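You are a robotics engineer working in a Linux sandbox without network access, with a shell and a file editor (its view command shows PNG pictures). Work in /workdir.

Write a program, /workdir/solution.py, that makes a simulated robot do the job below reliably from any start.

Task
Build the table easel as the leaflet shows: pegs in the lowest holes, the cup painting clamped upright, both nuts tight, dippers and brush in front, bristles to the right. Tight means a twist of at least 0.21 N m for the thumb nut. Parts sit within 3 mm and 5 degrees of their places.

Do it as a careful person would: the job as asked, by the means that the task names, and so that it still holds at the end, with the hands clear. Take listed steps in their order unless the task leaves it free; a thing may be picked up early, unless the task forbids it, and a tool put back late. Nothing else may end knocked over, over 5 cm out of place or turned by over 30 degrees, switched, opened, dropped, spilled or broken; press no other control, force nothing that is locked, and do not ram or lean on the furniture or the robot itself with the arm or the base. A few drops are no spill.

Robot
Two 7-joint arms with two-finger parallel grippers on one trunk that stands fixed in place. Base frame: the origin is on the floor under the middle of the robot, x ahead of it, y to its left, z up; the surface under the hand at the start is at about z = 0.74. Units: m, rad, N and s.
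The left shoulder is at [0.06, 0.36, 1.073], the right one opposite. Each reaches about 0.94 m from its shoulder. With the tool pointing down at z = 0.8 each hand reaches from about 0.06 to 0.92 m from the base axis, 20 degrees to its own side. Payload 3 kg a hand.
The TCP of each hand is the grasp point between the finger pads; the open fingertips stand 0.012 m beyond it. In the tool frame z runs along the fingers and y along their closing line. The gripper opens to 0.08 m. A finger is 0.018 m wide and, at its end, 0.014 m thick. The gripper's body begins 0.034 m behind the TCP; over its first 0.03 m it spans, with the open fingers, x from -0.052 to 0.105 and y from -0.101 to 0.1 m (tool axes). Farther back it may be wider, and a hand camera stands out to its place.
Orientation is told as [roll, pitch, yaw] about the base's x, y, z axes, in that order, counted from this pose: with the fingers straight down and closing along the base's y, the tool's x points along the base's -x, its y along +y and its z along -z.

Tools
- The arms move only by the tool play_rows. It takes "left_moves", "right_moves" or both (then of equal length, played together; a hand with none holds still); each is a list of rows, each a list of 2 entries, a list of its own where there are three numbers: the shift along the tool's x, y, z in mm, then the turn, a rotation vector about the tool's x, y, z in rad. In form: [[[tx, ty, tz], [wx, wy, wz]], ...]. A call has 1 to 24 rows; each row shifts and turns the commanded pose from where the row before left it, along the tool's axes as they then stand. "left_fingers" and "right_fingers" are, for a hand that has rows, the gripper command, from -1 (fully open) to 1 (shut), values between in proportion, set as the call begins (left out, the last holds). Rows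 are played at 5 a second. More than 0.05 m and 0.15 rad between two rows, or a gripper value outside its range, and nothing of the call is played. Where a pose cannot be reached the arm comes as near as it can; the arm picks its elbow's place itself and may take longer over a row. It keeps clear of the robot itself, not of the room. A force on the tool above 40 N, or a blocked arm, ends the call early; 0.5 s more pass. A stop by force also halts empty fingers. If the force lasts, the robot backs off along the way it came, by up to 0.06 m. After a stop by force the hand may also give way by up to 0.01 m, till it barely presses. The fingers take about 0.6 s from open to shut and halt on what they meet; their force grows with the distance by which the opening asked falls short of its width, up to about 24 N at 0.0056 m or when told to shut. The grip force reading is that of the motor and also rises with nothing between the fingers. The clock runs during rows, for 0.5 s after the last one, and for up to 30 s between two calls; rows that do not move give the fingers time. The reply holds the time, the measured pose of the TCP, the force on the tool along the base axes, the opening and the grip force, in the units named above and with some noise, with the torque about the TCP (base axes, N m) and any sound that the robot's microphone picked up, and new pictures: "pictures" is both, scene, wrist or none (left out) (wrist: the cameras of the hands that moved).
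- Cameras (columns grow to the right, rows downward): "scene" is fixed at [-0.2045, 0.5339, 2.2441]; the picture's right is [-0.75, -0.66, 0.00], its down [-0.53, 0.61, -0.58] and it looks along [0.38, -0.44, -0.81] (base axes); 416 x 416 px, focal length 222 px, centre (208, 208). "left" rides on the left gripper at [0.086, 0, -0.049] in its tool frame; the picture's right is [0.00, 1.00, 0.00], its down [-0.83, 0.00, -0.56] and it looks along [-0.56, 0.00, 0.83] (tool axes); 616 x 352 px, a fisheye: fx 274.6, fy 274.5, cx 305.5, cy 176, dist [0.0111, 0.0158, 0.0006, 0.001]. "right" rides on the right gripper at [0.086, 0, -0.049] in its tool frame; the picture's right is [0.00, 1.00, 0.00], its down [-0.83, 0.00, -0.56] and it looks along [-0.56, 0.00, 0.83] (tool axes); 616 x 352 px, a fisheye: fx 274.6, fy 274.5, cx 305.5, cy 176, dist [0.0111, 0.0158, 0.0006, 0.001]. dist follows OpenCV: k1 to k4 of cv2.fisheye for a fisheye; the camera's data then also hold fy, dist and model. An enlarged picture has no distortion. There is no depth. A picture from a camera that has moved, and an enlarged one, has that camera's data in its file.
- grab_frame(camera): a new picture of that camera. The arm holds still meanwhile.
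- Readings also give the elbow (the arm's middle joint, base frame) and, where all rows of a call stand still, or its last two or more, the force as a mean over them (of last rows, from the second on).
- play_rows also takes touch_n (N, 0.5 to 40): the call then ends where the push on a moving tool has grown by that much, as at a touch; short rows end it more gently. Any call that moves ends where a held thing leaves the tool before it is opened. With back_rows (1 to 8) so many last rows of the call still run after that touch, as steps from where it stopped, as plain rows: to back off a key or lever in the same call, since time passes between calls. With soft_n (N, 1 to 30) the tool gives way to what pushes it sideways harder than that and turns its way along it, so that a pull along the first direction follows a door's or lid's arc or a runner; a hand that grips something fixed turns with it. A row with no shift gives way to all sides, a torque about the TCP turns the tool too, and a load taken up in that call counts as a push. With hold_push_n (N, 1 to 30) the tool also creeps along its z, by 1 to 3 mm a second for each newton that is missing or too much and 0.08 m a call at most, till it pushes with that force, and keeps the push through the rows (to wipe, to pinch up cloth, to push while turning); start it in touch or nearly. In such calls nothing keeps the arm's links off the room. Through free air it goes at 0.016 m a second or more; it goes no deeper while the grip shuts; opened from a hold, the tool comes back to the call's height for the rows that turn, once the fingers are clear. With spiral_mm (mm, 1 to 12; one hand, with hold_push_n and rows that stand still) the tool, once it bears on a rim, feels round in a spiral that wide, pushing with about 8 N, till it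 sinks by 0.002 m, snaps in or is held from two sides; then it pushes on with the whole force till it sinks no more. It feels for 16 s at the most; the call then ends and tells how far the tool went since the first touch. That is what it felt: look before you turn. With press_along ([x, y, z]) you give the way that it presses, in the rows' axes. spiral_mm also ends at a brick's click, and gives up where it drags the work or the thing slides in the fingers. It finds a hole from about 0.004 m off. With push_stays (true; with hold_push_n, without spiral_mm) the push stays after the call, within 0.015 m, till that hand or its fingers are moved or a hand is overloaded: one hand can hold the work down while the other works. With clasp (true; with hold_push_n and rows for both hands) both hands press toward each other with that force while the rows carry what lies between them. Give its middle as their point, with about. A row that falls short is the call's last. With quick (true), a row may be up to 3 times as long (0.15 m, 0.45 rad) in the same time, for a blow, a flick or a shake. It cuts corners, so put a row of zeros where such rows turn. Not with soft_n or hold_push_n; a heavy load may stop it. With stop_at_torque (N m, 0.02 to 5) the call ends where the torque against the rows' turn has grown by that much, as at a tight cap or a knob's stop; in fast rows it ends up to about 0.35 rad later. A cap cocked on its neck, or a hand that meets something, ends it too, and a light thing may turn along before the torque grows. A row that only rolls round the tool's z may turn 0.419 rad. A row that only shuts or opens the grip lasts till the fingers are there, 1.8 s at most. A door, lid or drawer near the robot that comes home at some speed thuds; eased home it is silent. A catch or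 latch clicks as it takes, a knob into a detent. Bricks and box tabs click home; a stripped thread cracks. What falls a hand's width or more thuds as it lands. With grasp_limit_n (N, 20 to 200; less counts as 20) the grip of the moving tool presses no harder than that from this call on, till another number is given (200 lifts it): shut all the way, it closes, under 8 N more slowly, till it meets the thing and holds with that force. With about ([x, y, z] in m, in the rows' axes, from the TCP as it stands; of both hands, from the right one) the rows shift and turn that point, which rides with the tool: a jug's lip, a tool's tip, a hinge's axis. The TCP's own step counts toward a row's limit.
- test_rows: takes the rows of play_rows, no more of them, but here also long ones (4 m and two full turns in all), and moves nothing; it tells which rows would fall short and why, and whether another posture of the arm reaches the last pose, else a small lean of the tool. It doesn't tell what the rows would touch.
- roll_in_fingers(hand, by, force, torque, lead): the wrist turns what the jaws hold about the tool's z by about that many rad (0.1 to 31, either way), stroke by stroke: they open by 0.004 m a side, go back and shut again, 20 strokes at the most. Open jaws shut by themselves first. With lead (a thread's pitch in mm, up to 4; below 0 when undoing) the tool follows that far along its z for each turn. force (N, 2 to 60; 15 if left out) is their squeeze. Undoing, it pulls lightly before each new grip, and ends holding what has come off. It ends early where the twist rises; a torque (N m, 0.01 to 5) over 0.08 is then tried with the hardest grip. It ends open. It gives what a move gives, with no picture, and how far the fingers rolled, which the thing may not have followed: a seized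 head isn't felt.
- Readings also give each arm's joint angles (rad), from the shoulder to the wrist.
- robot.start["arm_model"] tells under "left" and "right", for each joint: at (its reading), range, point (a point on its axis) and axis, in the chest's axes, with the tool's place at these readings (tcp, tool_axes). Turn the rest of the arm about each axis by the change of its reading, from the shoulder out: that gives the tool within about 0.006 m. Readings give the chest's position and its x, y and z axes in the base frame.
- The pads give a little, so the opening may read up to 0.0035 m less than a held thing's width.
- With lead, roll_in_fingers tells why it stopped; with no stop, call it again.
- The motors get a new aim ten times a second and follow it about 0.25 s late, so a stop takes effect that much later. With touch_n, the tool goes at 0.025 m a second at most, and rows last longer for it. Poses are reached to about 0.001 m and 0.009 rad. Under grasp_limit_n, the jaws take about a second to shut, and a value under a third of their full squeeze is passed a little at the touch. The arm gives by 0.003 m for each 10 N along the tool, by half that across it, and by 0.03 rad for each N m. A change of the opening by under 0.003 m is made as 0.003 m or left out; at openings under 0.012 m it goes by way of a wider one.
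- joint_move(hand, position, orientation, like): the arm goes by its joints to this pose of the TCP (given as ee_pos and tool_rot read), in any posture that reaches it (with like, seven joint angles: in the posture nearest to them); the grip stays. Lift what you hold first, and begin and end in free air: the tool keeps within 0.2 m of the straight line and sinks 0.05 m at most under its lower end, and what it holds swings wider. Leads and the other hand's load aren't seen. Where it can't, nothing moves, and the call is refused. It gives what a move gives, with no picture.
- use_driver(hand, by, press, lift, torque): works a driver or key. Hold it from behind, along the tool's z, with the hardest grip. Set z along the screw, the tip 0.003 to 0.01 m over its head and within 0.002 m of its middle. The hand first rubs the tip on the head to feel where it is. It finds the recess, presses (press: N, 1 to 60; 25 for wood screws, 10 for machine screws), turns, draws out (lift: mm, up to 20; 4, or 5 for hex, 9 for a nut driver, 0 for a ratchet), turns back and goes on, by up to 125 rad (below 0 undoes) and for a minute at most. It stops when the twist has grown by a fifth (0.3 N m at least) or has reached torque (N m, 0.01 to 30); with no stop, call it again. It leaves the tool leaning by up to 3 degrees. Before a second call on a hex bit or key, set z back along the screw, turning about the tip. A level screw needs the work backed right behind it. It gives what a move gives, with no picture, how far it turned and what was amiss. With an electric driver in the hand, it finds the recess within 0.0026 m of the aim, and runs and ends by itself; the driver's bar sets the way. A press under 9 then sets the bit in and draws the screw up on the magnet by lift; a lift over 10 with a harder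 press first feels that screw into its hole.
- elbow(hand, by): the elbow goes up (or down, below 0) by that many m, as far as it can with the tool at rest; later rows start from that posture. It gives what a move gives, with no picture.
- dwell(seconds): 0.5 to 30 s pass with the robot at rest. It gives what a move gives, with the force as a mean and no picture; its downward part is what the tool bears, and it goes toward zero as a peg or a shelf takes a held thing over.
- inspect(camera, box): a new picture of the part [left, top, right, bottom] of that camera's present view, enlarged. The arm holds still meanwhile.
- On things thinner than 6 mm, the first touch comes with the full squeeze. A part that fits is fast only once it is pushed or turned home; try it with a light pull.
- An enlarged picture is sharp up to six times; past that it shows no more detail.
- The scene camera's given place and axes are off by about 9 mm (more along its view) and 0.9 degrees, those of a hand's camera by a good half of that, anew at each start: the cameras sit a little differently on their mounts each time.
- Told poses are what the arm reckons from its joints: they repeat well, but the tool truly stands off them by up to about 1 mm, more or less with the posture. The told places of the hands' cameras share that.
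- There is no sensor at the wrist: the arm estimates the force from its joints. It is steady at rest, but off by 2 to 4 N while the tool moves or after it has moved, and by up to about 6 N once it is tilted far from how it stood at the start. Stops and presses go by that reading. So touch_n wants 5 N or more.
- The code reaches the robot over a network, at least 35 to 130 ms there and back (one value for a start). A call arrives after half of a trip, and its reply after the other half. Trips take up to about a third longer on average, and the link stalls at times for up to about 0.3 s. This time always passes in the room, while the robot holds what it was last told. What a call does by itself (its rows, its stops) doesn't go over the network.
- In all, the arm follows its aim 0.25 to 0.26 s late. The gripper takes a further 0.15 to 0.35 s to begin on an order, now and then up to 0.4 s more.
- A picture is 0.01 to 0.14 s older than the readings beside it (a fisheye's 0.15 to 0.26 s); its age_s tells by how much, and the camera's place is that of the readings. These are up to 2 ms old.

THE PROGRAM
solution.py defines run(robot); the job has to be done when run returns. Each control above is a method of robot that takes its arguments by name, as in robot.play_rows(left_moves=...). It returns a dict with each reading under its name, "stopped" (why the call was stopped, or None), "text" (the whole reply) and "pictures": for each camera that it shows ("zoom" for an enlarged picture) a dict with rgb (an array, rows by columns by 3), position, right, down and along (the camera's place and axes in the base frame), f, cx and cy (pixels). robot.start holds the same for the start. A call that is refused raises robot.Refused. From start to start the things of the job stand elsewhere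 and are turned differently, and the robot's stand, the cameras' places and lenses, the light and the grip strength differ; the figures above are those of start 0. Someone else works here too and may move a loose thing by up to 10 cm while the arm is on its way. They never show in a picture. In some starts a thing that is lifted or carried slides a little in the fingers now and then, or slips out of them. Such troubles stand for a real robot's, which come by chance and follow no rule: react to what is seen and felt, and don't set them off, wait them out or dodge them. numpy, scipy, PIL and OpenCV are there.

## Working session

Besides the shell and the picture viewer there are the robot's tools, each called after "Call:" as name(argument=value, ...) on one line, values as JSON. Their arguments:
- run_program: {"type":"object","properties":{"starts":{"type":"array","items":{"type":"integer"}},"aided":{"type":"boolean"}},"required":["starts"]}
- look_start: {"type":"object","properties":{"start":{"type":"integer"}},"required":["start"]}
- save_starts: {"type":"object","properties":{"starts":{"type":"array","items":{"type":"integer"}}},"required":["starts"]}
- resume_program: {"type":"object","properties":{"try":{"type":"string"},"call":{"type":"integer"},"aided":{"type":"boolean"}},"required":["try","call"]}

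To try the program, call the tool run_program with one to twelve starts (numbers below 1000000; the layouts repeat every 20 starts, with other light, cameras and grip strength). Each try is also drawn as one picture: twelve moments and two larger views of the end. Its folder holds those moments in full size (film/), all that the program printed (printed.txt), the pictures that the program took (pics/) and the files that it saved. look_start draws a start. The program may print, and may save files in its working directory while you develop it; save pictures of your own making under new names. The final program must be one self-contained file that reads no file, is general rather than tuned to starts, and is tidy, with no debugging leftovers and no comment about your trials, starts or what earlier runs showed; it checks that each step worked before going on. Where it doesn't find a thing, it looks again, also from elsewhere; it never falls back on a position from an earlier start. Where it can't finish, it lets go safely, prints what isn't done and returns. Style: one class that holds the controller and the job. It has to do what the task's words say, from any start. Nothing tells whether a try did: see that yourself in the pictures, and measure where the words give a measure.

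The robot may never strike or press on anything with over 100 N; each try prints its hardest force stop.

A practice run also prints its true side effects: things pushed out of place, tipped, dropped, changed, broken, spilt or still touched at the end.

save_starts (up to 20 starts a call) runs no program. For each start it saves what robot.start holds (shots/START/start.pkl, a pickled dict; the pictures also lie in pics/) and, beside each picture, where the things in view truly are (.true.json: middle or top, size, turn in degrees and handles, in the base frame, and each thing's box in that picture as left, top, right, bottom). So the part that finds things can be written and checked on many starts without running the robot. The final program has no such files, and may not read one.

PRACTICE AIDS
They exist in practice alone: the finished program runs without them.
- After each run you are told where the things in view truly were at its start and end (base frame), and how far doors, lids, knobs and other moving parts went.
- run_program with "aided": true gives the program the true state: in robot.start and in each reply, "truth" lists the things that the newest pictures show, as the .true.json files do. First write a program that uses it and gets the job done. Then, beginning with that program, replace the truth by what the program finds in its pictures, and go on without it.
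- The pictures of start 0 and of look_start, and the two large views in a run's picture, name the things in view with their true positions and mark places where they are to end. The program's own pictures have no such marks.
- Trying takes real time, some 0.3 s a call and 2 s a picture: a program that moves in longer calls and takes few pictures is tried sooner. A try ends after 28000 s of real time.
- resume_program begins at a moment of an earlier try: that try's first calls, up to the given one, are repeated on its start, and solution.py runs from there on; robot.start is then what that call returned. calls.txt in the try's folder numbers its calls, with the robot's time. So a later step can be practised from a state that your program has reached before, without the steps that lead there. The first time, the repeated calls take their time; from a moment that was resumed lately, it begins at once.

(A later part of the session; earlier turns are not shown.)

```bash
cd /workdir; cat src/60_plan.py src/62_handle.py
```

```text
    # ------------------------------------------------------------ choosing a grip

    def effort(self, hand, runs, opening, fixed):
        """The cost of each run of tool poses: infinite where it is out of reach or has no room."""
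        arm, length = self.arms[hand], runs.shape[1]
        worst = strain(arm, runs.reshape(-1, 4, 4)).reshape(-1, length).max(1)
        cost, reached = np.full(len(runs), np.inf), worst <= 1
        if reached.any():
            tools = runs[reached].reshape(-1, 4, 4)
            room = np.minimum(clearance(arm_solids(arm, tools), fixed, 14),
                              5 * clearance(solids(tools, finger_blocks(opening)), fixed, 3)).reshape(-1, length).min(1)
            cost[reached] = np.where(room > 2, 6 * worst[reached] ** 2 + (14 - room) ** 2 / 12, np.inf)
        return cost

    def taking(self, hand, name, grip, place, fixed):
        """The cost of taking a part with a grip, the tool's pose for it, and the like turn of the part that it holds."""
        sort = self.parts[name].kind
        askew = np.array([shift(z=grip.depth) @ spin(X, lean) @ shift(z=-grip.depth) for lean in sort.leans])
        tools = ((place @ sort.alike @ grip.pose)[:, None] @ askew).reshape(-1, 4, 4)
        runs = np.stack([tools, tools @ shift(z=-25), tools @ shift(z=-HOVER), moved(tools, self.way_out(name, place))], 1)
        cost = self.effort(hand, runs, grip.opening, fixed) + np.tile(np.abs(sort.leans) / 2, len(sort.alike))
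        cost += np.abs(twist(self.arms[hand], tools) + self.arms[hand].middle) / 200
        return cost.min(), tools[np.argmin(cost)], sort.alike[np.argmin(cost) // len(askew)]

    def giving(self, hand, name, grip, goal, entry, fixed):
        """The cost of setting a part at its goal with a grip, and which of its like turns is best for that."""
        alike = self.parts[name].kind.alike
        tools, away = goal @ alike @ grip.pose, goal[:3, :3] @ (entry + 25 * unit(entry))
        runs = np.stack([moved(tools, share * away) for share in (0, 0.25, 0.5, 1)], 1)
        cost = self.effort(hand, runs, grip.opening, fixed)
        cost += np.abs(twist(self.arms[hand], tools) + self.arms[hand].middle) / 200
        return cost.min(), alike[np.argmin(cost)]

    def way_out(self, name, place):
        return place[:3, :3] @ self.parts[name].kind.draw

    def plan(self, name, place, goal, entry):
        """The best hand and grip to take a part from a place to a goal, or None."""
        sort = self.parts[name].kind
        fixed = {hand: self.surroundings(hand, name) for hand in HANDS}
        best = Record(cost=np.inf)
        for hand, grip in itertools.product(HANDS, sorted(sort.grips, key=lambda grip: grip.cost)):
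            if grip.cost < best.cost:
                cost, tool, like = self.taking(hand, name, grip, place, fixed[hand])
                if grip.cost + cost < best.cost:
                    more, turn = self.giving(hand, name, grip, goal, entry, fixed[hand])
                    if grip.cost + cost + more < best.cost:
                        best = Record(cost=grip.cost + cost + more, hand=hand, grip=grip, tool=tool, like=like, turn=turn)
        return best if best.cost < np.inf else None

    def seat(self, name):
        """Where a part belongs, from where the parts that carry it now are."""
        part = self.parts[name]
        if len(part.on) < 2:
            return self.place(part.on[0]) @ part.seat if part.on else self.site
        feet, tops = (np.array([carry(self.place(post), height * Z) for post in part.on]) for height in (0, 215))
        up = unit(tops.mean(0) - feet.mean(0))
        return frames([feet.mean(0)], [unit(np.cross(tops[1] - tops[0], up))], [up])[0] @ part.seat

    def rehearse(self, site):
        """The cost of the whole job with the foot at a site."""
        kept, total = {name: (part.pose, part.base) for name, part in self.parts.items()}, 0.0
        self.site = site
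        for name, part in self.parts.items():
            goal = self.seat(name)
            plan = self.plan(name, self.place(name), goal @ part.kind.short, part.entry)
            total += plan.cost if plan else 100 if part.loose is None else 25
            self.set_place(name, goal, None)
        for name, part in self.parts.items():
            part.pose, part.base = kept[name]
        return total

    def choose_site(self):
        """The free place on the mat where the arms can build the easel most easily."""
        others = np.vstack([solids(*body)[0] for body in self.bodies(['foot'])[:-1]]
                           + [solids(self.tray, TRAY.blocks[1:])[0]])
        sites = [self.tray @ shift(-215, y) @ spin(Z, yaw) for y in range(270, 390, 20) for yaw in (0, 15, 30)]
        room = clearance(solids(np.array(sites), FOOT.blocks), others, 25)
        costs = [self.rehearse(site) + (25 - gap) / 3 if gap > 5 else np.inf for site, gap in zip(sites, room)]
        if min(costs) == np.inf:
            raise RuntimeError('there is no room to build the easel')
        return sites[np.argmin(costs)]

    # ------------------------------------------------------------ taking and setting down

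    def take(self, name, plan):
        hand, grip, arm, part = plan.hand, plan.grip, self.arms[plan.hand], self.parts[name]
        way_out = self.way_out(name, self.place(name))
        self.set_place(name, self.place(name) @ plan.like, part.base)
        on_part = inverse(self.place(name)) @ plan.tool
        self.travel(hand, plan.tool @ shift(z=-HOVER))
        resting = spread((2.5, 2.5, 0.7), (1, 1, 1.5), inverse(plan.like))
        if not self.observe([name], resting, self.snap(hand, self.extent(name, 12)))[0]:
            raise RuntimeError(f'the {name} is not where it was')
        tool = self.place(name) @ on_part
        self.move(hand, [tool @ shift(z=-30)], 15, **self.fingers(hand, grip.opening))
        if self.play(hand, [(tool, 4), (tool, 4)], touch_n=7):
            self.move(hand, [self.tool(hand) @ shift(z=-HOVER)], 15)
            raise RuntimeError(f'the fingers met something beside the {name}')
        self.set_fingers(hand, 0)
        if not -4.5 < self.opening(hand) - grip.width < 5:
            self.set_fingers(hand, grip.opening)
            self.move(hand, [tool @ shift(z=-HOVER)], 15)
            raise RuntimeError(f'the {name} is not between the fingers')
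        off = as_six(inverse(self.tool(hand)) @ self.place(name) @ grip.pose)
        arm.held, arm.grip = name, grip
        part.base, part.pose = hand, nudge(off * (1, 0, 1, 0, 1, 0)) @ inverse(grip.pose)
        self.move(hand, [moved(tool, way_out)], 4)

    def gap_doubt(self, names, doubt, points):
        """The doubt (3 x 3) about where points of the first part are, counted from the nearest of the others."""
        places, total = [self.place(name) for name in names], 0
        for point in points:
            link = np.zeros((3, len(names), 6))
            others = sorted(range(1, len(names)), key=lambda i: np.linalg.norm(places[i][:3, 3] - point))
            for i, sign in zip([0, *others], (1, -1)):
                link[:, i] = sign * adjoint(moved(places[i], -point))[:3]
            total = total + link.reshape(3, -1) @ doubt @ link.reshape(3, -1).T
        return total / len(points)

    def sight(self, name, goal):
        """Looks at a held part and at what is to carry it in the same pictures, till it is sure how they lie."""
        part, names = self.parts[name], [name, *self.parts[name].on]
        doubt = block_diag(spread((2, 0.7, 2), (0.2, 2, 0.4), inverse(part.pose)),
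                           *(spread((1.5, 1.5, 0.5), (0.1, 0.1, 0.5) if other == 'foot' else (0.6, 0.6, 0.15)) for other in part.on))
        joints, way = carry(self.place(name), part.kind.joints), unit(goal[:3, :3] @ part.entry)
        points, views, seen = np.vstack([joints, carry(goal, part.kind.joints)]), [], set()
        if self.sees(part.base, points):
            seen, doubt = self.observe(names, doubt, self.snap(part.base, around(points, 30)))
        for _ in range(4):
            gap = self.gap_doubt(names, doubt, joints)
            if len(seen) == len(names) and np.trace(gap) - 0.8 * way @ gap @ way < (0.5 + 0.15 * len(views)) ** 2:
                return
            views.append(self.look(points, (170, 240, 320, 400), (15, 30, 45, 60), names, 45, gap, views))
            more, doubt = self.observe(names, doubt, views[-1])
            seen |= more
        if len(seen) < len(names):
            raise RuntimeError(f'the {min(set(names) - seen)} is not where it should be')

    def goal(self, name, plan, height=0.0):
        """Where a held part is to be when it is so far before the place where it is let go."""
        part = self.parts[name]
        return self.seat(name) @ part.kind.short @ frame(height * unit(part.entry)) @ plan.turn

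    def way_to(self, name, plan, height):
        return carry(self.goal(name, plan, height) - self.place(name), self.parts[name].kind.joints.mean(0))

    def height(self, name, plan):
        way = self.way_to(name, plan, 0)
        return way @ (way - self.way_to(name, plan, 1))

    def line_up(self, name, plan):
        """Brings a held part to just before what is to carry it."""
        part, hand = self.parts[name], plan.hand
        length = np.linalg.norm(part.entry)
        self.travel(hand, self.goal(name, plan, length + 25) @ inverse(part.pose))
        self.move(hand, [self.goal(name, plan, length + 10) @ inverse(part.pose)], 5)
        if part.on:
            self.sight(name, self.goal(name, plan, length))
        self.move(hand, [self.goal(name, plan, length + 8) @ inverse(part.pose)], 3)
        self.slide(hand, [(self.way_to(name, plan, length + 4), 2)] * 2)

    def put(self, name, plan):
        part, hand = self.parts[name], plan.hand
        arm, sort, length = self.arms[hand], part.kind, np.linalg.norm(part.entry)
        way_to = functools.partial(self.way_to, name, plan)
        self.line_up(name, plan)
        inside, free = max(length - 5, 0) if sort.press else 0, self.force(hand)
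        stopped = self.slide(hand, [(way_to(inside), 1)], touch_n=6)
        if not stopped and sort.press:
            self.slide(hand, [(way_to(min(inside, 3)), 4.5), (way_to(-2 - 0.3 * sort.press), 1)], touch_n=sort.press)
        left = self.height(name, plan)
        if left > sort.slack:
            self.slide(hand, [(way_to(length + 10), 4)])
            raise RuntimeError(f'the {name} stopped {left:.0f} mm short')
        self.ease(hand, unit(way_to(1) - way_to(0)), free)
        self.set_fingers(hand, arm.grip.opening)
        clear = way_to(length + 25)
        self.set_place(name, self.place(name) @ inverse(plan.turn), 'foot' if part.on else None)
        arm.held = None
        self.slide(hand, [(clear, 10)])
        arm.aim = self.told(hand)

    def ease(self, hand, back, free):
        """Backs off till the force on the tool is about what it was in free air."""
        for _ in range(3):
            push = (self.force(hand) - free) @ back
            if push < 4:
                return
            self.slide(hand, [(0.3 * push * back, 2)] * 2)

    def push(self, name, spot, pitches):
        """Pushes a part along the x axis of spot with the tips of the shut fingers, till they are at that spot."""
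        tools = np.array([spot @ spin(Z, yaw) @ spin(Y, -pitch) @ DOWN @ shift(7.5, 0, -10.5)
                          for yaw in (0, 10, -10) for pitch in pitches])
        runs = np.stack([moved(tools, -back * spot[:3, 0]) for back in (0, 20)], 1)
        costs = {hand: self.effort(hand, runs, 0, self.surroundings(hand, name)) + np.arange(len(tools)) / 3
                 + np.linalg.norm((self.tool(hand) - spot)[:3, 3]) / 60 for hand in HANDS}
        hand = min(HANDS, key=lambda hand: costs[hand].min())
        if costs[hand].min() == np.inf:
            raise RuntimeError(f'there is no room to push the {name}')
        end, before = runs[np.argmin(costs[hand])]
        self.travel(hand, before @ shift(z=-45))
        self.set_fingers(hand, 0)
        self.move(hand, [before], 10)
        self.slide(hand, [((end - self.tool(hand))[:3, 3], 1.5)] * 2, touch_n=12)
        self.move(hand, [before, before @ shift(z=-45)], 10)

    def review(self, name, doubt):
        """Looks at a part that has been let go, and at what carries it."""
        part, names, views = self.parts[name], [name, *self.parts[name].on], []
        edges = part.kind.model.edges
        points = carry(self.place(name), edges[::len(edges) // 30, 0])
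        doubt = block_diag(doubt, *[spread(1, (0.4, 0.8, 0.2))] * len(part.on))
        for _ in range(2):
            views.append(self.look(points, (260, 340), (15, 30, 45), [name], 35, self.gap_doubt(names, doubt, points), views))
            if name in self.observe(names, doubt, views[-1])[0]:
                return
        raise RuntimeError(f'the {name} is not where it was put')

    def straighten_painting(self):
        """The painting leans forward in its groove; under the clamp it stays as it is pushed."""
        for further in np.arange(4) * 1.2:
            self.review('painting', spread((1, 1, 0.7), (0.3, 2.5, 0.3)))
            lean = np.degrees(as_six(inverse(self.place('foot')) @ self.place('painting'))[4])
            if lean > -2:
                return
            upright = self.place('painting') @ spin(Y, -1.2 - lean)
            self.push('painting', upright @ shift(further - 2, 0, 95), (42, 46, 38, 50))
            self.set_place('painting', upright, 'foot')
        raise RuntimeError('the painting does not stay upright')

    def tighten(self, name, hand):
        """Runs a nut down its stud. The hand sinks and strays a little as it rolls, so it is set right between the calls."""
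        arm, start, rolled = self.arms[hand], self.place(name), 0.0
        while rolled < 70:
            over = carry(start, (19 - min(rolled / (2 * np.pi), 6)) * Z)
            self.move(hand, [frame(over) @ spin(Z, heading(self.tool(hand))) @ DOWN], 5)
            reply = self.call('roll_in_fingers', hand=hand, by=17, force=15, lead=1,
                              torque=NUT_TORQUE if rolled < 50 else 0.85 * NUT_TORQUE)
            rolled, arm.aim = rolled + reply['fingers rolled'], self.told(hand)
            if reply['stopped']:
                break
        self.move(hand, [moved(self.tool(hand), 35 * Z)], 10)
        if 'torque asked' not in (reply['stopped'] or ''):
            raise RuntimeError(f'the {name} does not get tight')

    def install(self, name):
        part = self.parts[name]
        plan = self.plan(name, self.place(name), self.seat(name) @ part.kind.short, part.entry)
        self.take(name, plan)
        self.put(name, plan)
        if part.kind.model is PEG:
            self.push(name, self.seat(name) @ shift(PEG.bounds[0, 0] + 0.5), (35, 30, 40))
        if part.kind.model is NUT:
            self.tighten(name, plan.hand)
        if part.on:
            self.set_place(name, self.seat(name), 'foot')
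        if part.kind.model is CLAMP:
            self.straighten_painting()
        self.review(name, spread(2, (1, 2, 1)) if part.on else spread((2, 2, 0.5), (0.1, 0.1, 1)))
```

```bash
cd /workdir; cat src/37_kinds.py src/10_geometry.py
```

```text
# ---------------------------------------------------------------- how each part is handled

def grips(points, width, yaws, pitches, depth=0.0, gaps=(6,), cost=0.0, rolls=(0,)):
    """Tool poses in a part's axes; of each list the first is liked best.
    depth: how far beyond the TCP the point lies; gaps: the play of each open finger."""
    return [Record(pose=shift(*point) @ spin(Z, yaw) @ spin(X, roll) @ spin(Y, -pitch) @ DOWN @ shift(z=-depth),
                   width=width, opening=width + 2 * gap, depth=depth,
                   cost=cost + abs(pitch - pitches[0]) / 10 + abs(roll - rolls[0]) / 10 + gaps[0] - gap
                   + np.linalg.norm(np.subtract(point, points[0])) / 20)
            for point, yaw, pitch, roll, gap in itertools.product(points, yaws, pitches, rolls, gaps)]


def bar_grips(width, heights):
    return [grip for height in heights for grip in
            grips([(0, y, height) for y in (0, 15, -15, 28, -28)], width, (90, -90), (0, 10, -10, 20, -20),
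                  gaps=(6, 3), cost=height - heights[0])]


def turns(axis, step):
    return [spin(axis, degrees) for degrees in range(0, 360, step)]


def pair(x, y, z):
    return [(x, y, z), (x, -y, z)]


def kind(model, holds, joints, alike=(np.eye(4),), draw=20 * Z, leans=(0,), short=np.eye(4), press=7.0,
         slack=2.0):
    """joints: the points where it meets what carries it; alike: turns that leave it the same;
    draw: its way out of where it lies; leans: by how many degrees the fingers may be askew when they take it;
    short: where it is let go, counted from its seat; press: the force that seats it;
    slack: how far before that it may come to rest."""
    return Record(model=model, grips=holds, joints=np.array(joints, float), alike=np.array(alike), draw=draw,
                  leans=leans, short=short, press=press, slack=slack)


KINDS = {
    'foot': kind(FOOT, grips([(-30, 0, 21)], 47, (0, 180), (0, 10, -10, 20, -20), gaps=(7,))
                 + grips([(19.5, 40, 17), (19.5, -40, 17)], 63, (90, -90), (0, 10, -10, 20, -20), cost=3),
                 pair(35, 100, 31)),
    'upright': kind(UPRIGHT, grips([(0, 0, 200)], 24, (0,), (45, 40, 50, 35, 55), gaps=(8,)),
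                    pair(-8, 12, 0) + pair(8, 12, 0), turns(Z, 180), 36 * Z, press=20),
    'peg': kind(PEG, grips([(-18, 0, 0)], 14, (0,), (22, 20, 24), depth=6), pair(18, 3, 0), turns(X, 5), -23 * X,
                short=shift(3) @ spin(Y, -4) @ shift(-17), press=0),
    'ledge': kind(LEDGE, bar_grips(54, (16, 25.5)), pair(11, 100, 0), draw=30 * Z),
    'painting': kind(PAINTING, grips([(0, y, 123) for y in (0, 15, -15, 30, -30)], 4, (90, -90),
                                     (0, 10, -10, 20, -20), depth=5, gaps=(8,)),
                     pair(0, 88, 0), draw=32 * Z, leans=range(-20, 21, 4), short=spin(Y, -1)),
    'clamp': kind(CLAMP, bar_grips(49, (15, 25)), pair(8.5, 100, 0), slack=8),
    'rail': kind(RAIL, bar_grips(24, (14.5,)), pair(0, 100, 0), turns(Z, 180)),
    'washer': kind(WASHER, grips([(0, 0, 1.5)], 22, (0,), (10, 0, 20, 30), depth=8), [(0, 0, 0)], turns(Z, 15),
                   short=shift(z=6), press=0),
    'nut': kind(NUT, grips([(0, 0, 11)], 28, (0,), (0,), depth=5), [(0, 0, 0)], turns(Z, 15),
                short=shift(z=6), slack=3),
    'dipper': kind(DIPPER, grips([(0, 0, 25)], 36, (0,), (20, 15, 25, 30), depth=5, gaps=(5, 3)),
                   pair(-13, 13, 0) + pair(13, 13, 0), turns(Z, 15)),
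    'brush': kind(BRUSH, grips([(0, y, 0) for y in (-5, 10, -20)], 9, (90, -90), (0,), depth=7, gaps=(5,),
                               rolls=(0, 24, -24, 27, -27)), [(0, 72, 0), (0, -45, 0), (0, -110, 0)]),
}


def step(name, on, seat, entry, holder=None, loose=None):
    """on: the parts that carry it; seat: its place on them; entry: from there to where it first meets them;
    holder: its place in a holder of the tray; loose: roughly where on the tray to search for it."""
    return Record(name=name, kind=KINDS[name.split()[-1]], on=on, seat=shift(*seat), entry=entry,
                  holder=holder, loose=loose)


UPRIGHTS = ('right upright', 'left upright')
LEAFLET = [
    step('foot', (), (0, 0, 0), 4 * Z),
    step('right upright', ('foot',), (35, -100, 4), 26 * Z, holder=shift(-10, 560, 4)),
    step('left upright', ('foot',), (35, 100, 4), 26 * Z, holder=shift(-10, 660, 4)),
    step('right peg', ('right upright',), (-8, 0, 45), -6 * X, holder=shift(-84, 100, 16) @ spin(Y, -3)),
    step('left peg', ('left upright',), (-8, 0, 45), -6 * X, holder=shift(-84, 40, 16) @ spin(Y, -3)),
    step('ledge', UPRIGHTS, (-11, 0, 52), 191 * Z, loose=(-220, 590)),
    step('painting', ('ledge',), (-6, 0, 4), 18 * Z, holder=shift(0, 0, 0)),
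    step('clamp', UPRIGHTS, (-8.5, 0, 178), 65 * Z, loose=(-150, 590)),
    step('rail', UPRIGHTS, (0, 0, 215), 28 * Z, loose=(-100, 590)),
    step('right washer', ('right upright',), (0, 0, 227), 10 * Z, holder=shift(-85, -30, 10)),
    step('left washer', ('left upright',), (0, 0, 227), 10 * Z, holder=shift(-85, -90, 10)),
    step('right nut', ('right upright',), (0, 0, 230), 7 * Z, loose=(-170, 70)),
    step('left nut', ('left upright',), (0, 0, 230), 7 * Z, loose=(-170, 70)),
    step('right dipper', ('foot',), (-30, -40, 6), 12 * Z, loose=(-170, -60)),
    step('left dipper', ('foot',), (-30, 40, 6), 12 * Z, loose=(-170, -60)),
    step('brush', ('foot',), (-67, 0, 38.5), 5 * Z, holder=shift(-250, 10, 16.5)),
]
ROOM_BLOCKS = np.array([box(-420, 600, -700, 1300, -60, -11), box(60, 600, 100, 1000, -11, 130),
                        box(100, 600, 350, 1000, 0, 330), box(-1000, 600, 900, 1000, -60, 900)])
import contextlib
import functools
import itertools
import time
from types import SimpleNamespace as Record

import cv2
import numpy as np
from scipy.linalg import block_diag
from scipy.ndimage import maximum_filter1d
from scipy.optimize import least_squares
from scipy.spatial.transform import Rotation

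X, Y, Z = np.eye(3)


# ---------------------------------------------------------------- poses (4 x 4, mm)

def frame(position=(0, 0, 0), turn=(0, 0, 0)):
    """A pose from a position and a rotation vector or matrix."""
    pose = np.eye(4)
    pose[:3, :3] = turn if np.ndim(turn) == 2 else Rotation.from_rotvec(turn).as_matrix()
    pose[:3, 3] = position
    return pose


def shift(x=0.0, y=0.0, z=0.0):
    return frame((x, y, z))


def spin(axis, degrees):
    return frame(turn=axis * np.radians(degrees))


def nudge(six):
    return frame(six[:3], six[3:])


def as_six(pose):
    return np.r_[pose[:3, 3], Rotation.from_matrix(pose[:3, :3]).as_rotvec()]


def inverse(pose):
    return frame(-pose[:3, :3].T @ pose[:3, 3], pose[:3, :3].T)


def adjoint(pose):
    """Turns a small motion in the pose's axes into the same motion in its parent's."""
    turn = pose[:3, :3]
    return np.block([[turn, np.cross(pose[:3, 3], turn.T).T], [np.zeros((3, 3)), turn]])


def carry(pose, points):
    return np.asarray(points, float) @ pose[:3, :3].T + pose[:3, 3]


def moved(pose, by):
    """The pose shifted along the base axes."""
    return frame(by) @ pose


def unit(vectors):
    return vectors / (np.linalg.norm(vectors, axis=-1, keepdims=True) + 1e-12)


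def heading(pose):
    """Yaw in degrees, read from the pose's y axis."""
    return np.degrees(np.arctan2(-pose[0, 1], pose[1, 1]))


def levelled(pose, height):
    return shift(*pose[:2, 3], height) @ spin(Z, heading(pose))


def angle(a, b):
    return np.degrees(np.arccos(np.clip(unit(a) @ unit(b), -1, 1)))


def wrapped(degrees):
    return (degrees + 180) % 360 - 180


def sizes(mm, degrees):
    return np.r_[np.broadcast_to(mm, 3), np.radians(np.broadcast_to(degrees, 3))]


def spread(mm, degrees, axes=np.eye(4)):
    """The covariance of a pose that errs by so much along and about the given axes (its own if left out)."""
    root = adjoint(axes) * sizes(mm, degrees)
    return root @ root.T


# ---------------------------------------------------------------- shapes

def box(x0, x1, y0, y1, z0, z1):
    return np.sort(np.array([[x0, y0, z0], [x1, y1, z1]], float), axis=0)


def corners(block):
    return np.array(list(itertools.product(*block.T)))


def around(points, margin):
    return (points[:, None] + margin * np.vstack([np.eye(3), -np.eye(3)])).reshape(-1, 3)


def within(points, blocks):
    blocks = np.reshape(blocks, (-1, 2, 3))
    return ((points[:, None] > blocks[:, 0]) & (points[:, None] < blocks[:, 1])).all(2).any(1)


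def hidden(points, eye, blocks):
    """Which points have one of the blocks between them and the eye."""
    ray = eye - points
    ray = np.where(np.abs(ray) < 1e-9, 1e-9, ray)[:, None]
    a, b = (blocks[:, 0] + 0.1 - points[:, None]) / ray, (blocks[:, 1] - 0.1 - points[:, None]) / ray
    enter, leave = np.minimum(a, b).max(2), np.maximum(a, b).min(2)
    return ((leave > np.maximum(enter, 0)) & (enter < 1)).any(1)


def line(start, end, step, normals=((0, 0, 0), (0, 0, 0))):
    """Edge samples: rows of point, tangent and the normals of the two faces that meet there."""
    start, end = np.array(start, float), np.array(end, float)
    count = max(2, int(np.linalg.norm(end - start) / step))
    points = np.linspace(start, end, count + 2)[1:-1]
    return np.stack(np.broadcast_arrays(points, unit(end - start), *np.array(normals, float)), 1)


def ring(centre, radius, face, wall=False, count=40):
    """Samples of a circle that is seen from the side `face`; with `wall` also from outside."""
    face = np.array(face, float)
    turn = np.linspace(0, 2 * np.pi, count, endpoint=False)[:, None]
    out = np.cos(turn) * np.roll(face, 1) + np.sin(turn) * np.roll(face, 2)
    return np.stack(np.broadcast_arrays(centre + radius * out, np.cross(face, out), face,
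                                        out if wall else face), 1)


def block_edges(blocks, cuts=(), step=2.5):
    """Samples of the creases of a body made of blocks with blocks cut out of it."""
    samples = []
    for block, axis, i, j in itertools.product([*blocks, *cuts], range(3), (0, 1), (0, 1)):
        ends = block.copy()
        ends[:, (axis + 1) % 3], ends[:, (axis + 2) % 3] = block[i, (axis + 1) % 3], block[j, (axis + 2) % 3]
        samples.append(line(*ends, step))
    samples = np.vstack(samples)
    filled = 0
    for a, b in itertools.product((-0.05, 0.05), repeat=2):
        probe = samples[:, 0] + a * np.roll(samples[:, 1], 1, 1) + b * np.roll(samples[:, 1], 2, 1)
        filled = filled + (within(probe, blocks) & ~within(probe, cuts))
    return samples[filled % 2 == 1]


def shape(blocks, edges, rods=(), opaque=None):
    """blocks: room taken; edges: samples; rods: (start, end, radius), seen by their outlines;
    opaque: the blocks that hide the shape's own edges."""
    blocks = np.reshape(blocks, (-1, 2, 3))
    bounds = np.array([blocks[:, 0].min(0), blocks[:, 1].max(0)])
    return Record(blocks=blocks, edges=np.vstack(edges), rods=list(rods), bounds=bounds,
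                  opaque=blocks if opaque is None else np.reshape(opaque, (-1, 2, 3)))


def seen_edges(model, eye):
    """Points and tangents of the model's edges that can be seen from the eye (model axes)."""
    edges = model.edges
    facing = np.einsum('nij,nj->ni', edges[:, 2:], unit(eye - edges[:, 0]))
    edges = [edges[(facing.max(1) > 0.05) | ~edges[:, 2].any(1)]]
    for start, end, radius in model.rods:
        along = unit(np.subtract(end, start))
        towards = eye - start - along * ((eye - start) @ along)
        near = min(radius / np.linalg.norm(towards), 1)
        for side in (-1, 1):
            out = radius * (unit(towards) * near + side * np.cross(along, unit(towards)) * np.sqrt(1 - near ** 2))
            edges.append(line(start + out, end + out, max(0.7, np.linalg.norm(np.subtract(end, start)) / 40)))
    edges = np.vstack(edges)
    edges = edges[~hidden(edges[:, 0], eye, model.opaque)]
    return edges[:, 0], edges[:, 1]
```

```bash
cd /workdir; cat src/20_parts.py src/30_vision.py src/31_search.py
```

```text
# ---------------------------------------------------------------- the kit
# Part axes are the easel's: x to the back, y to the left, z up, origin under the middle.

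def post(radius, z0, z1):
    return box(-radius, radius, -radius, radius, z0, z1)


def make_foot():
    blocks = [box(-80, 80, 80, 120, 0, 30), box(-80, 80, -80, -120, 0, 30), box(-80, 50, -80, 80, 0, 18),
              box(-79, -55, 68, 76, 18, 39), box(-79, -55, -49, -41, 18, 39)]
    cuts = [box(26.75, 43.25, side * 87.75, side * 112.25, 4, 30) for side in (1, -1)]
    cuts += [box(-72.3, -61.7, y - 4, y + 4, 34, 39) for y in (72, -45)]
    return shape(blocks, [block_edges(blocks, cuts)] + [ring((-30, y, 18), 18.9, Z) for y in (40, -40)])


def make_upright():
    shaft, tip = box(-7.8, 7.8, -11.8, 11.8, 1.5, 212), box(-6.5, 6.5, -10.5, 10.5, 0, 1.5)
    sides, end = block_edges([shaft]), block_edges([tip], step=1.5)
    holes = [ring((8 * side, 0, z), 3.9, side * X, count=24) for side in (1, -1) for z in (45, 70, 95)]
    return shape([box(-8, 8, -12, 12, 0, 215), post(3, 215, 243)], [sides[sides[:, 1, 2] > 0.5], end[end[:, 0, 2] == 0], *holes],
                 rods=[(216 * Z, 241 * Z, 2.9)], opaque=[shaft, tip])


def make_bar(width, height, holes_at, groove):
    body = box(-width / 2, width / 2, -122, 122, 0, height)
    holes = [box(holes_at - 8.55, holes_at + 8.55, side * 87.45, side * 112.55, 0, height) for side in (1, -1)]
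    return shape([body], [block_edges([body], holes + [groove])])


def make_rail():
    body = box(-12, 12, -118, 118, 0, 12)
    holes = [ring((0, y, 6 + 6 * side), 3.5, side * Z, count=24) for y in (100, -100) for side in (1, -1)]
    return shape([body], [block_edges([body]), *holes])


def make_painting():
    body = box(-2, 2, -90, 90, 0, 130)
    return shape([body], [block_edges([body])])


def make_peg():
    return shape([box(-18, 0, -7, 7, -7, 7), box(0, 20, -3.5, 3.5, -3.5, 3.5)],
                 [ring((-18, 0, 0), 6, -X), ring((0, 0, 0), 7, X, True), ring((20, 0, 0), 2.4, X, True, 16)],
                 rods=[(-17 * X, -0.5 * X, 7), (0.5 * X, 18.5 * X, 3.5)],
                 opaque=[box(-18, 0, -5, 5, -5, 5), box(-17, -1, -6.6, 6.6, -2, 2), box(-17, -1, -2, 2, -6.6, 6.6)])


def make_washer():
    return shape([post(11, 0, 3)], [ring(3 * Z, 11, Z, True, 60), ring(0 * Z, 11, -Z, True, 60),
                                    ring(3 * Z, 3.6, Z, count=20)], opaque=[])


def make_nut():
    return shape([post(14, 6, 16), post(8, 0, 6)],
                 [ring(16 * Z, 13, Z, True, 60), ring(6 * Z, 13.8, -Z, True, 60), ring(16 * Z, 3.15, Z, count=20)],
                 rods=[(7 * Z, 15 * Z, 13.8)], opaque=[])


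def make_dipper():
    return shape([post(18, 0, 30)], [ring(30 * Z, 18, Z, True, 60), ring(30 * Z, 16.5, Z, count=60),
                                     ring(0 * Z, 18, -Z, True, 60)], rods=[(Z, 29 * Z, 18)], opaque=[])


def make_brush():
    ends = [line((-5, -110, 0), (5, -110, 0), 1), line((-4, -52, 4), (4, -52, 4), 1),
            line((-5, -94, 2), (5, -94, 2), 1), line((-2, 110, 0), (2, 110, 0), 1)]
    return shape([box(-5.5, 5.5, -110, 110, -4.5, 4.5)], ends, opaque=[],
                 rods=[(-50 * Y, 20 * Y, 4.5), (20 * Y, 90 * Y, 4.5)])


def make_tray():
    """The mat and the holders on it; the origin lies on the mat under the painting."""
    mat = box(-285, 35, -130, 730, -12, 0)
    holders = [box(-14, 14, -35, 35, 0, 21.5), box(-30, 10, 530, 690, 0, 28),
               *(box(-85, -63, y - 12, y + 12, 0, 24) for y in (40, 100)),
               *(box(-265, -235, y - 4, y + 4, 0, 17) for y in (100, -30))]
    return shape([mat, *holders], [block_edges([mat], step=8), block_edges(holders)])


FOOT, UPRIGHT, PEG, PAINTING, RAIL = make_foot(), make_upright(), make_peg(), make_painting(), make_rail()
LEDGE = make_bar(54, 22, 11, box(-10.5, -1.5, -92.5, 92.5, 4, 22))
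CLAMP = make_bar(49, 18, 8.5, box(-20, 0, -122, 122, 0, 6))
WASHER, NUT, DIPPER, BRUSH, TRAY = make_washer(), make_nut(), make_dipper(), make_brush(), make_tray()
# ---------------------------------------------------------------- pictures

def project(view, points):
    """Pixels of points given in the camera's axes."""
    if view.dist is None:
        flat = points[..., :2] / np.maximum(points[..., 2:], 1e-3)
    else:
        radius = np.linalg.norm(points[..., :2], axis=-1, keepdims=True) + 1e-9
        off_axis = np.arctan2(radius, points[..., 2:])
        flat = points[..., :2] / radius * off_axis * np.polyval([*view.dist[::-1], 1], off_axis ** 2)
    return flat * view.f + view.centre


def in_picture(view, pixels, border=3):
    return ((pixels > border) & (pixels < np.array(view.image.shape[1::-1]) - 1 - border)).all(-1)


def coarser(view, point, most=2.5):
    """The view with no more than so many pixels to a millimetre at the point: knurls and threads then blur into lines."""
    scale = most * np.linalg.norm(point - view.camera[:3, 3]) / view.f
    if scale < 1:
        view.image = cv2.resize(view.image, None, fx=scale, fy=scale, interpolation=cv2.INTER_AREA)
        view.f, view.centre = view.f * scale, (view.centre + 0.5) * scale - 0.5
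    return view


def sample(image, pixels):
    pixels = pixels.astype(np.float32)
    return cv2.remap(image, pixels[..., 0], pixels[..., 1], cv2.INTER_LINEAR, borderMode=cv2.BORDER_REPLICATE)


def outline(model, pose, view, cover):
    """The model's edges in a view: pixels, normals, how far a change of pose moves each, and their points.
    cover: (pose, blocks) of what may stand in front."""
    eye = view.camera[:3, 3]
    points, tangents = seen_edges(model, carry(inverse(pose), eye))
    to_camera = inverse(view.camera) @ pose
    free = in_picture(view, project(view, carry(to_camera, points))) & (carry(to_camera, points)[:, 2] > 10)
    for place, blocks in [view.hand, *cover]:
        free &= ~hidden(carry(inverse(place) @ pose, points), carry(inverse(place), eye), blocks)
    points, tangents = points[free], tangents[free]
    pixels = project(view, carry(to_camera, points))

    def flow(motion):
        return (project(view, carry(to_camera, points + 1e-3 * motion)) - pixels) / 1e-3

    normals = unit(flow(tangents))[:, ::-1] * (1, -1)
    motions = [X, Y, Z] + [np.cross(axis, points) for axis in (X, Y, Z)]
    return pixels, normals, np.stack([(flow(motion) * normals).sum(1) for motion in motions], 1), points


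def edge_profile(view, pixels, normals, reach):
    """Edge strength (0 to 1) at the crests along each normal, in half pixels from -reach to reach,
    and the exact offset of each crest."""
    steps = np.arange(-2 * reach - 2, 2 * reach + 3) / 2
    across = pixels[:, None] + normals[:, None] * steps[:, None]
    colour = np.mean([sample(view.image, across + k * (normals[:, None, ::-1] * (1, -1))) for k in (-2, -1, 0, 1, 2)], 0)
    slope = np.linalg.norm(colour[:, 2:] - colour[:, :-2], axis=2)
    before, here, after = slope[:, :-2], slope[:, 1:-1], slope[:, 2:]
    crest = (here >= before) & (here > after) & (here > 0.45 * maximum_filter1d(here, 11, axis=1))
    offset = steps[2:-2] + 0.25 * (before - after) / np.minimum(before - 2 * here + after, -1e-6)
    return np.where(crest, here ** 2 / (here ** 2 + view.grain ** 2), 0), offset


def widened(strength, offset, width):
    """For each place along the normals: the support of the best crest nearby, and where that lies."""
    count = strength.shape[1]
    support, target = np.zeros_like(strength), np.zeros_like(strength)
    for k in range(-min(int(5 * width), count - 1), min(int(5 * width), count - 1) + 1):
        to, source = slice(max(0, -k), count - max(0, k)), slice(max(0, k), count - max(0, -k))
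        value = strength[:, source] * np.exp(-0.5 * (k / 2 / width) ** 2)
        better = value > support[:, to]
        support[:, to][better], target[:, to][better] = value[better], offset[:, source][better]
    return support, target


def fit(model, guess, views, doubt, cover=(), search=True):
    """Lay the model on the edges in the views. guess and doubt (see spread) are the prior.
    Gives the pose, the share of its edges that were found, their points, and what they tell about
    the change from the guess (as information and evidence)."""
    rng = np.random.default_rng(0)
    state, prior, root = np.zeros(6), np.linalg.inv(doubt), np.linalg.cholesky(doubt)
    for stage in range(0 if search else 2, 5):
        parts = [(view, *outline(model, guess @ nudge(state), view, cover)) for view in views]
        parts = [part for part in parts if len(part[1])]
        if sum(len(part[1]) for part in parts) < 12:
            return Record(pose=guess, score=0.0, points=[])
        if stage < 2:
            thin = max(1, sum(len(part[1]) for part in parts) // 300)
            parts = [(view, *(column[::thin] for column in rest)) for view, *rest in parts]
        gain = np.vstack([part[3] for part in parts])
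        scatter = np.percentile(np.linalg.norm(gain @ root, axis=1), 80)
        reach = int(np.clip((2.5, 0.8, 0, 0, 0)[stage] * scatter, 5, 90))
        strength, offset = map(np.vstack, zip(*(edge_profile(*part[:3], reach) for part in parts)))
        rows = np.arange(len(gain))

        def look_up(tables, changes):
            place = np.rint(2 * (changes @ gain.T + reach)).astype(int)
            inside = (place >= 0) & (place <= 4 * reach)
            return [table[rows, np.clip(place, 0, 4 * reach)] * inside for table in tables]

        def merit(support, changes):
            return look_up([support], changes)[0].mean(1) - 0.004 * ((state + changes) @ prior * (state + changes)).sum(1)

        changes, widths = np.zeros((1, 6)), [1.5, 1.0] if stage == 2 else [0.8]
        if stage < 2:
            widths = np.geomspace(max(1.5, reach / 10), 1.0, 4)
            changes = np.vstack([changes, rng.normal(size=(4000, 6)) @ root.T * (1.1, 0.35)[stage]])
        for width, keep in zip(widths, (150, 60, 20, 8)):
            support, target = widened(strength, offset, width)
            changes = changes[np.argsort(-merit(support, changes))[:keep]]
            for _ in range(3):
                weight, aim = look_up([support, target], changes)
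                weight = weight / width ** 2
                information = np.einsum('hn,ni,nj->hij', weight, gain, gain, optimize=True) + prior
                changes = np.linalg.solve(information, ((weight * aim) @ gain - prior @ state)[..., None])[..., 0]
        best = np.argmax(merit(support, changes))
        state = state + changes[best]
    found = look_up([support], changes)[0][best]
    return Record(pose=guess @ nudge(state), score=found.mean(), points=np.vstack([part[4] for part in parts]),
                  information=information[best] - prior, evidence=information[best] @ state)


def left_after(doubt, eyes, point):
    """What is left of the doubt (3 x 3) about a point once it has been seen from one of the eyes."""
    rays = (point - eyes)[..., None]
    square = (rays ** 2).sum(-2, keepdims=True)
    across = np.eye(3) - rays * rays.swapaxes(-1, -2) / square
    return np.linalg.inv(np.linalg.inv(doubt) + (1000 ** 2 * across + 70 ** 2 * np.eye(3)) / square)


def edge_maps(view, low, size, cell, height, slack):
    """Seen from above on a level at that height: where edges of each of 8 directions run."""
    grid = np.stack(np.broadcast_arrays(*np.meshgrid(*(low[i] + cell * np.arange(size[i]) for i in (0, 1)),
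                                                     indexing='ij'), height), -1)
    pixels = project(view, carry(inverse(view.camera), grid))
    plan = cv2.GaussianBlur(sample(view.image, pixels), (0, 0), 0.7)
    dx, dy = np.gradient(plan, axis=(0, 1))
    cosine, sine = (dx * dx - dy * dy).sum(2), 2 * (dx * dy).sum(2)
    power = np.hypot(cosine, sine) + (0.6 * view.grain) ** 2
    seen, maps = in_picture(view, pixels), []
    for twice in np.arange(8) * np.pi / 4:
        match = np.clip(-(cosine * np.cos(twice) + sine * np.sin(twice)) / power, 0, 1) ** 3
        match = cv2.dilate(match.astype(np.float32), np.ones((slack, slack)))
        maps.append(np.where(seen, match - 0.5 * cv2.blur(match, (15, 15)), 0.15).astype(np.float32))
    return maps


def search(model, rest, yaws, view, centre, reach, count=6):
    """Likely poses of a model that lies as `rest`, turned by one of the yaws, within reach (x, y) of centre."""
    radius = np.linalg.norm(carry(rest, corners(model.bounds))[:, :2], axis=1).max()
    cell = 2.0 if radius > 60 else 0.8
    rim, span = int(radius / cell) + 2, (np.broadcast_to(reach, 2) / cell).astype(int) * 2
    low, maps = centre[:2] - (span / 2 + rim) * cell, {}
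    best, best_yaw = np.zeros(span // 2, np.float32), np.zeros(span // 2)
    for yaw in yaws:
        pose = spin(Z, yaw) @ rest
        points, tangents = seen_edges(model, carry(inverse(moved(pose, centre * (1, 1, 0))), view.camera[:3, 3]))
        points, tangents = carry(pose, points), tangents @ pose[:3, :3].T
        level = np.flatnonzero(np.abs(tangents[:, 2]) < 0.5)
        level = level[np.linspace(0, len(level) - 1, min(len(level), 160)).astype(int)]
        total = np.zeros_like(best)
        for (x, y, z), tangent in zip(points[level], tangents[level]):
            layer = round(z / (2 * cell)) * 2 * cell
            if layer not in maps:
                maps[layer] = edge_maps(view, low, span + 2 * rim, cell, layer, 3)
            i, j = rim + round(x / cell), rim + round(y / cell)
            direction = round(np.arctan2(tangent[1], tangent[0]) * 8 / np.pi) % 8
            total += maps[layer][direction][i:i + span[0]:2, j:j + span[1]:2]
        total /= max(len(level), 1)
        best_yaw[total > best] = yaw
        best = np.maximum(best, total)
    peaks = np.argwhere(best == cv2.dilate(best, np.ones((5, 5))))
    peaks = peaks[np.argsort(-best[tuple(peaks.T)])[:count]]
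    return [shift(*(low + (rim + 2 * peak) * cell)) @ spin(Z, best_yaw[tuple(peak)]) @ rest for peak in peaks]
```

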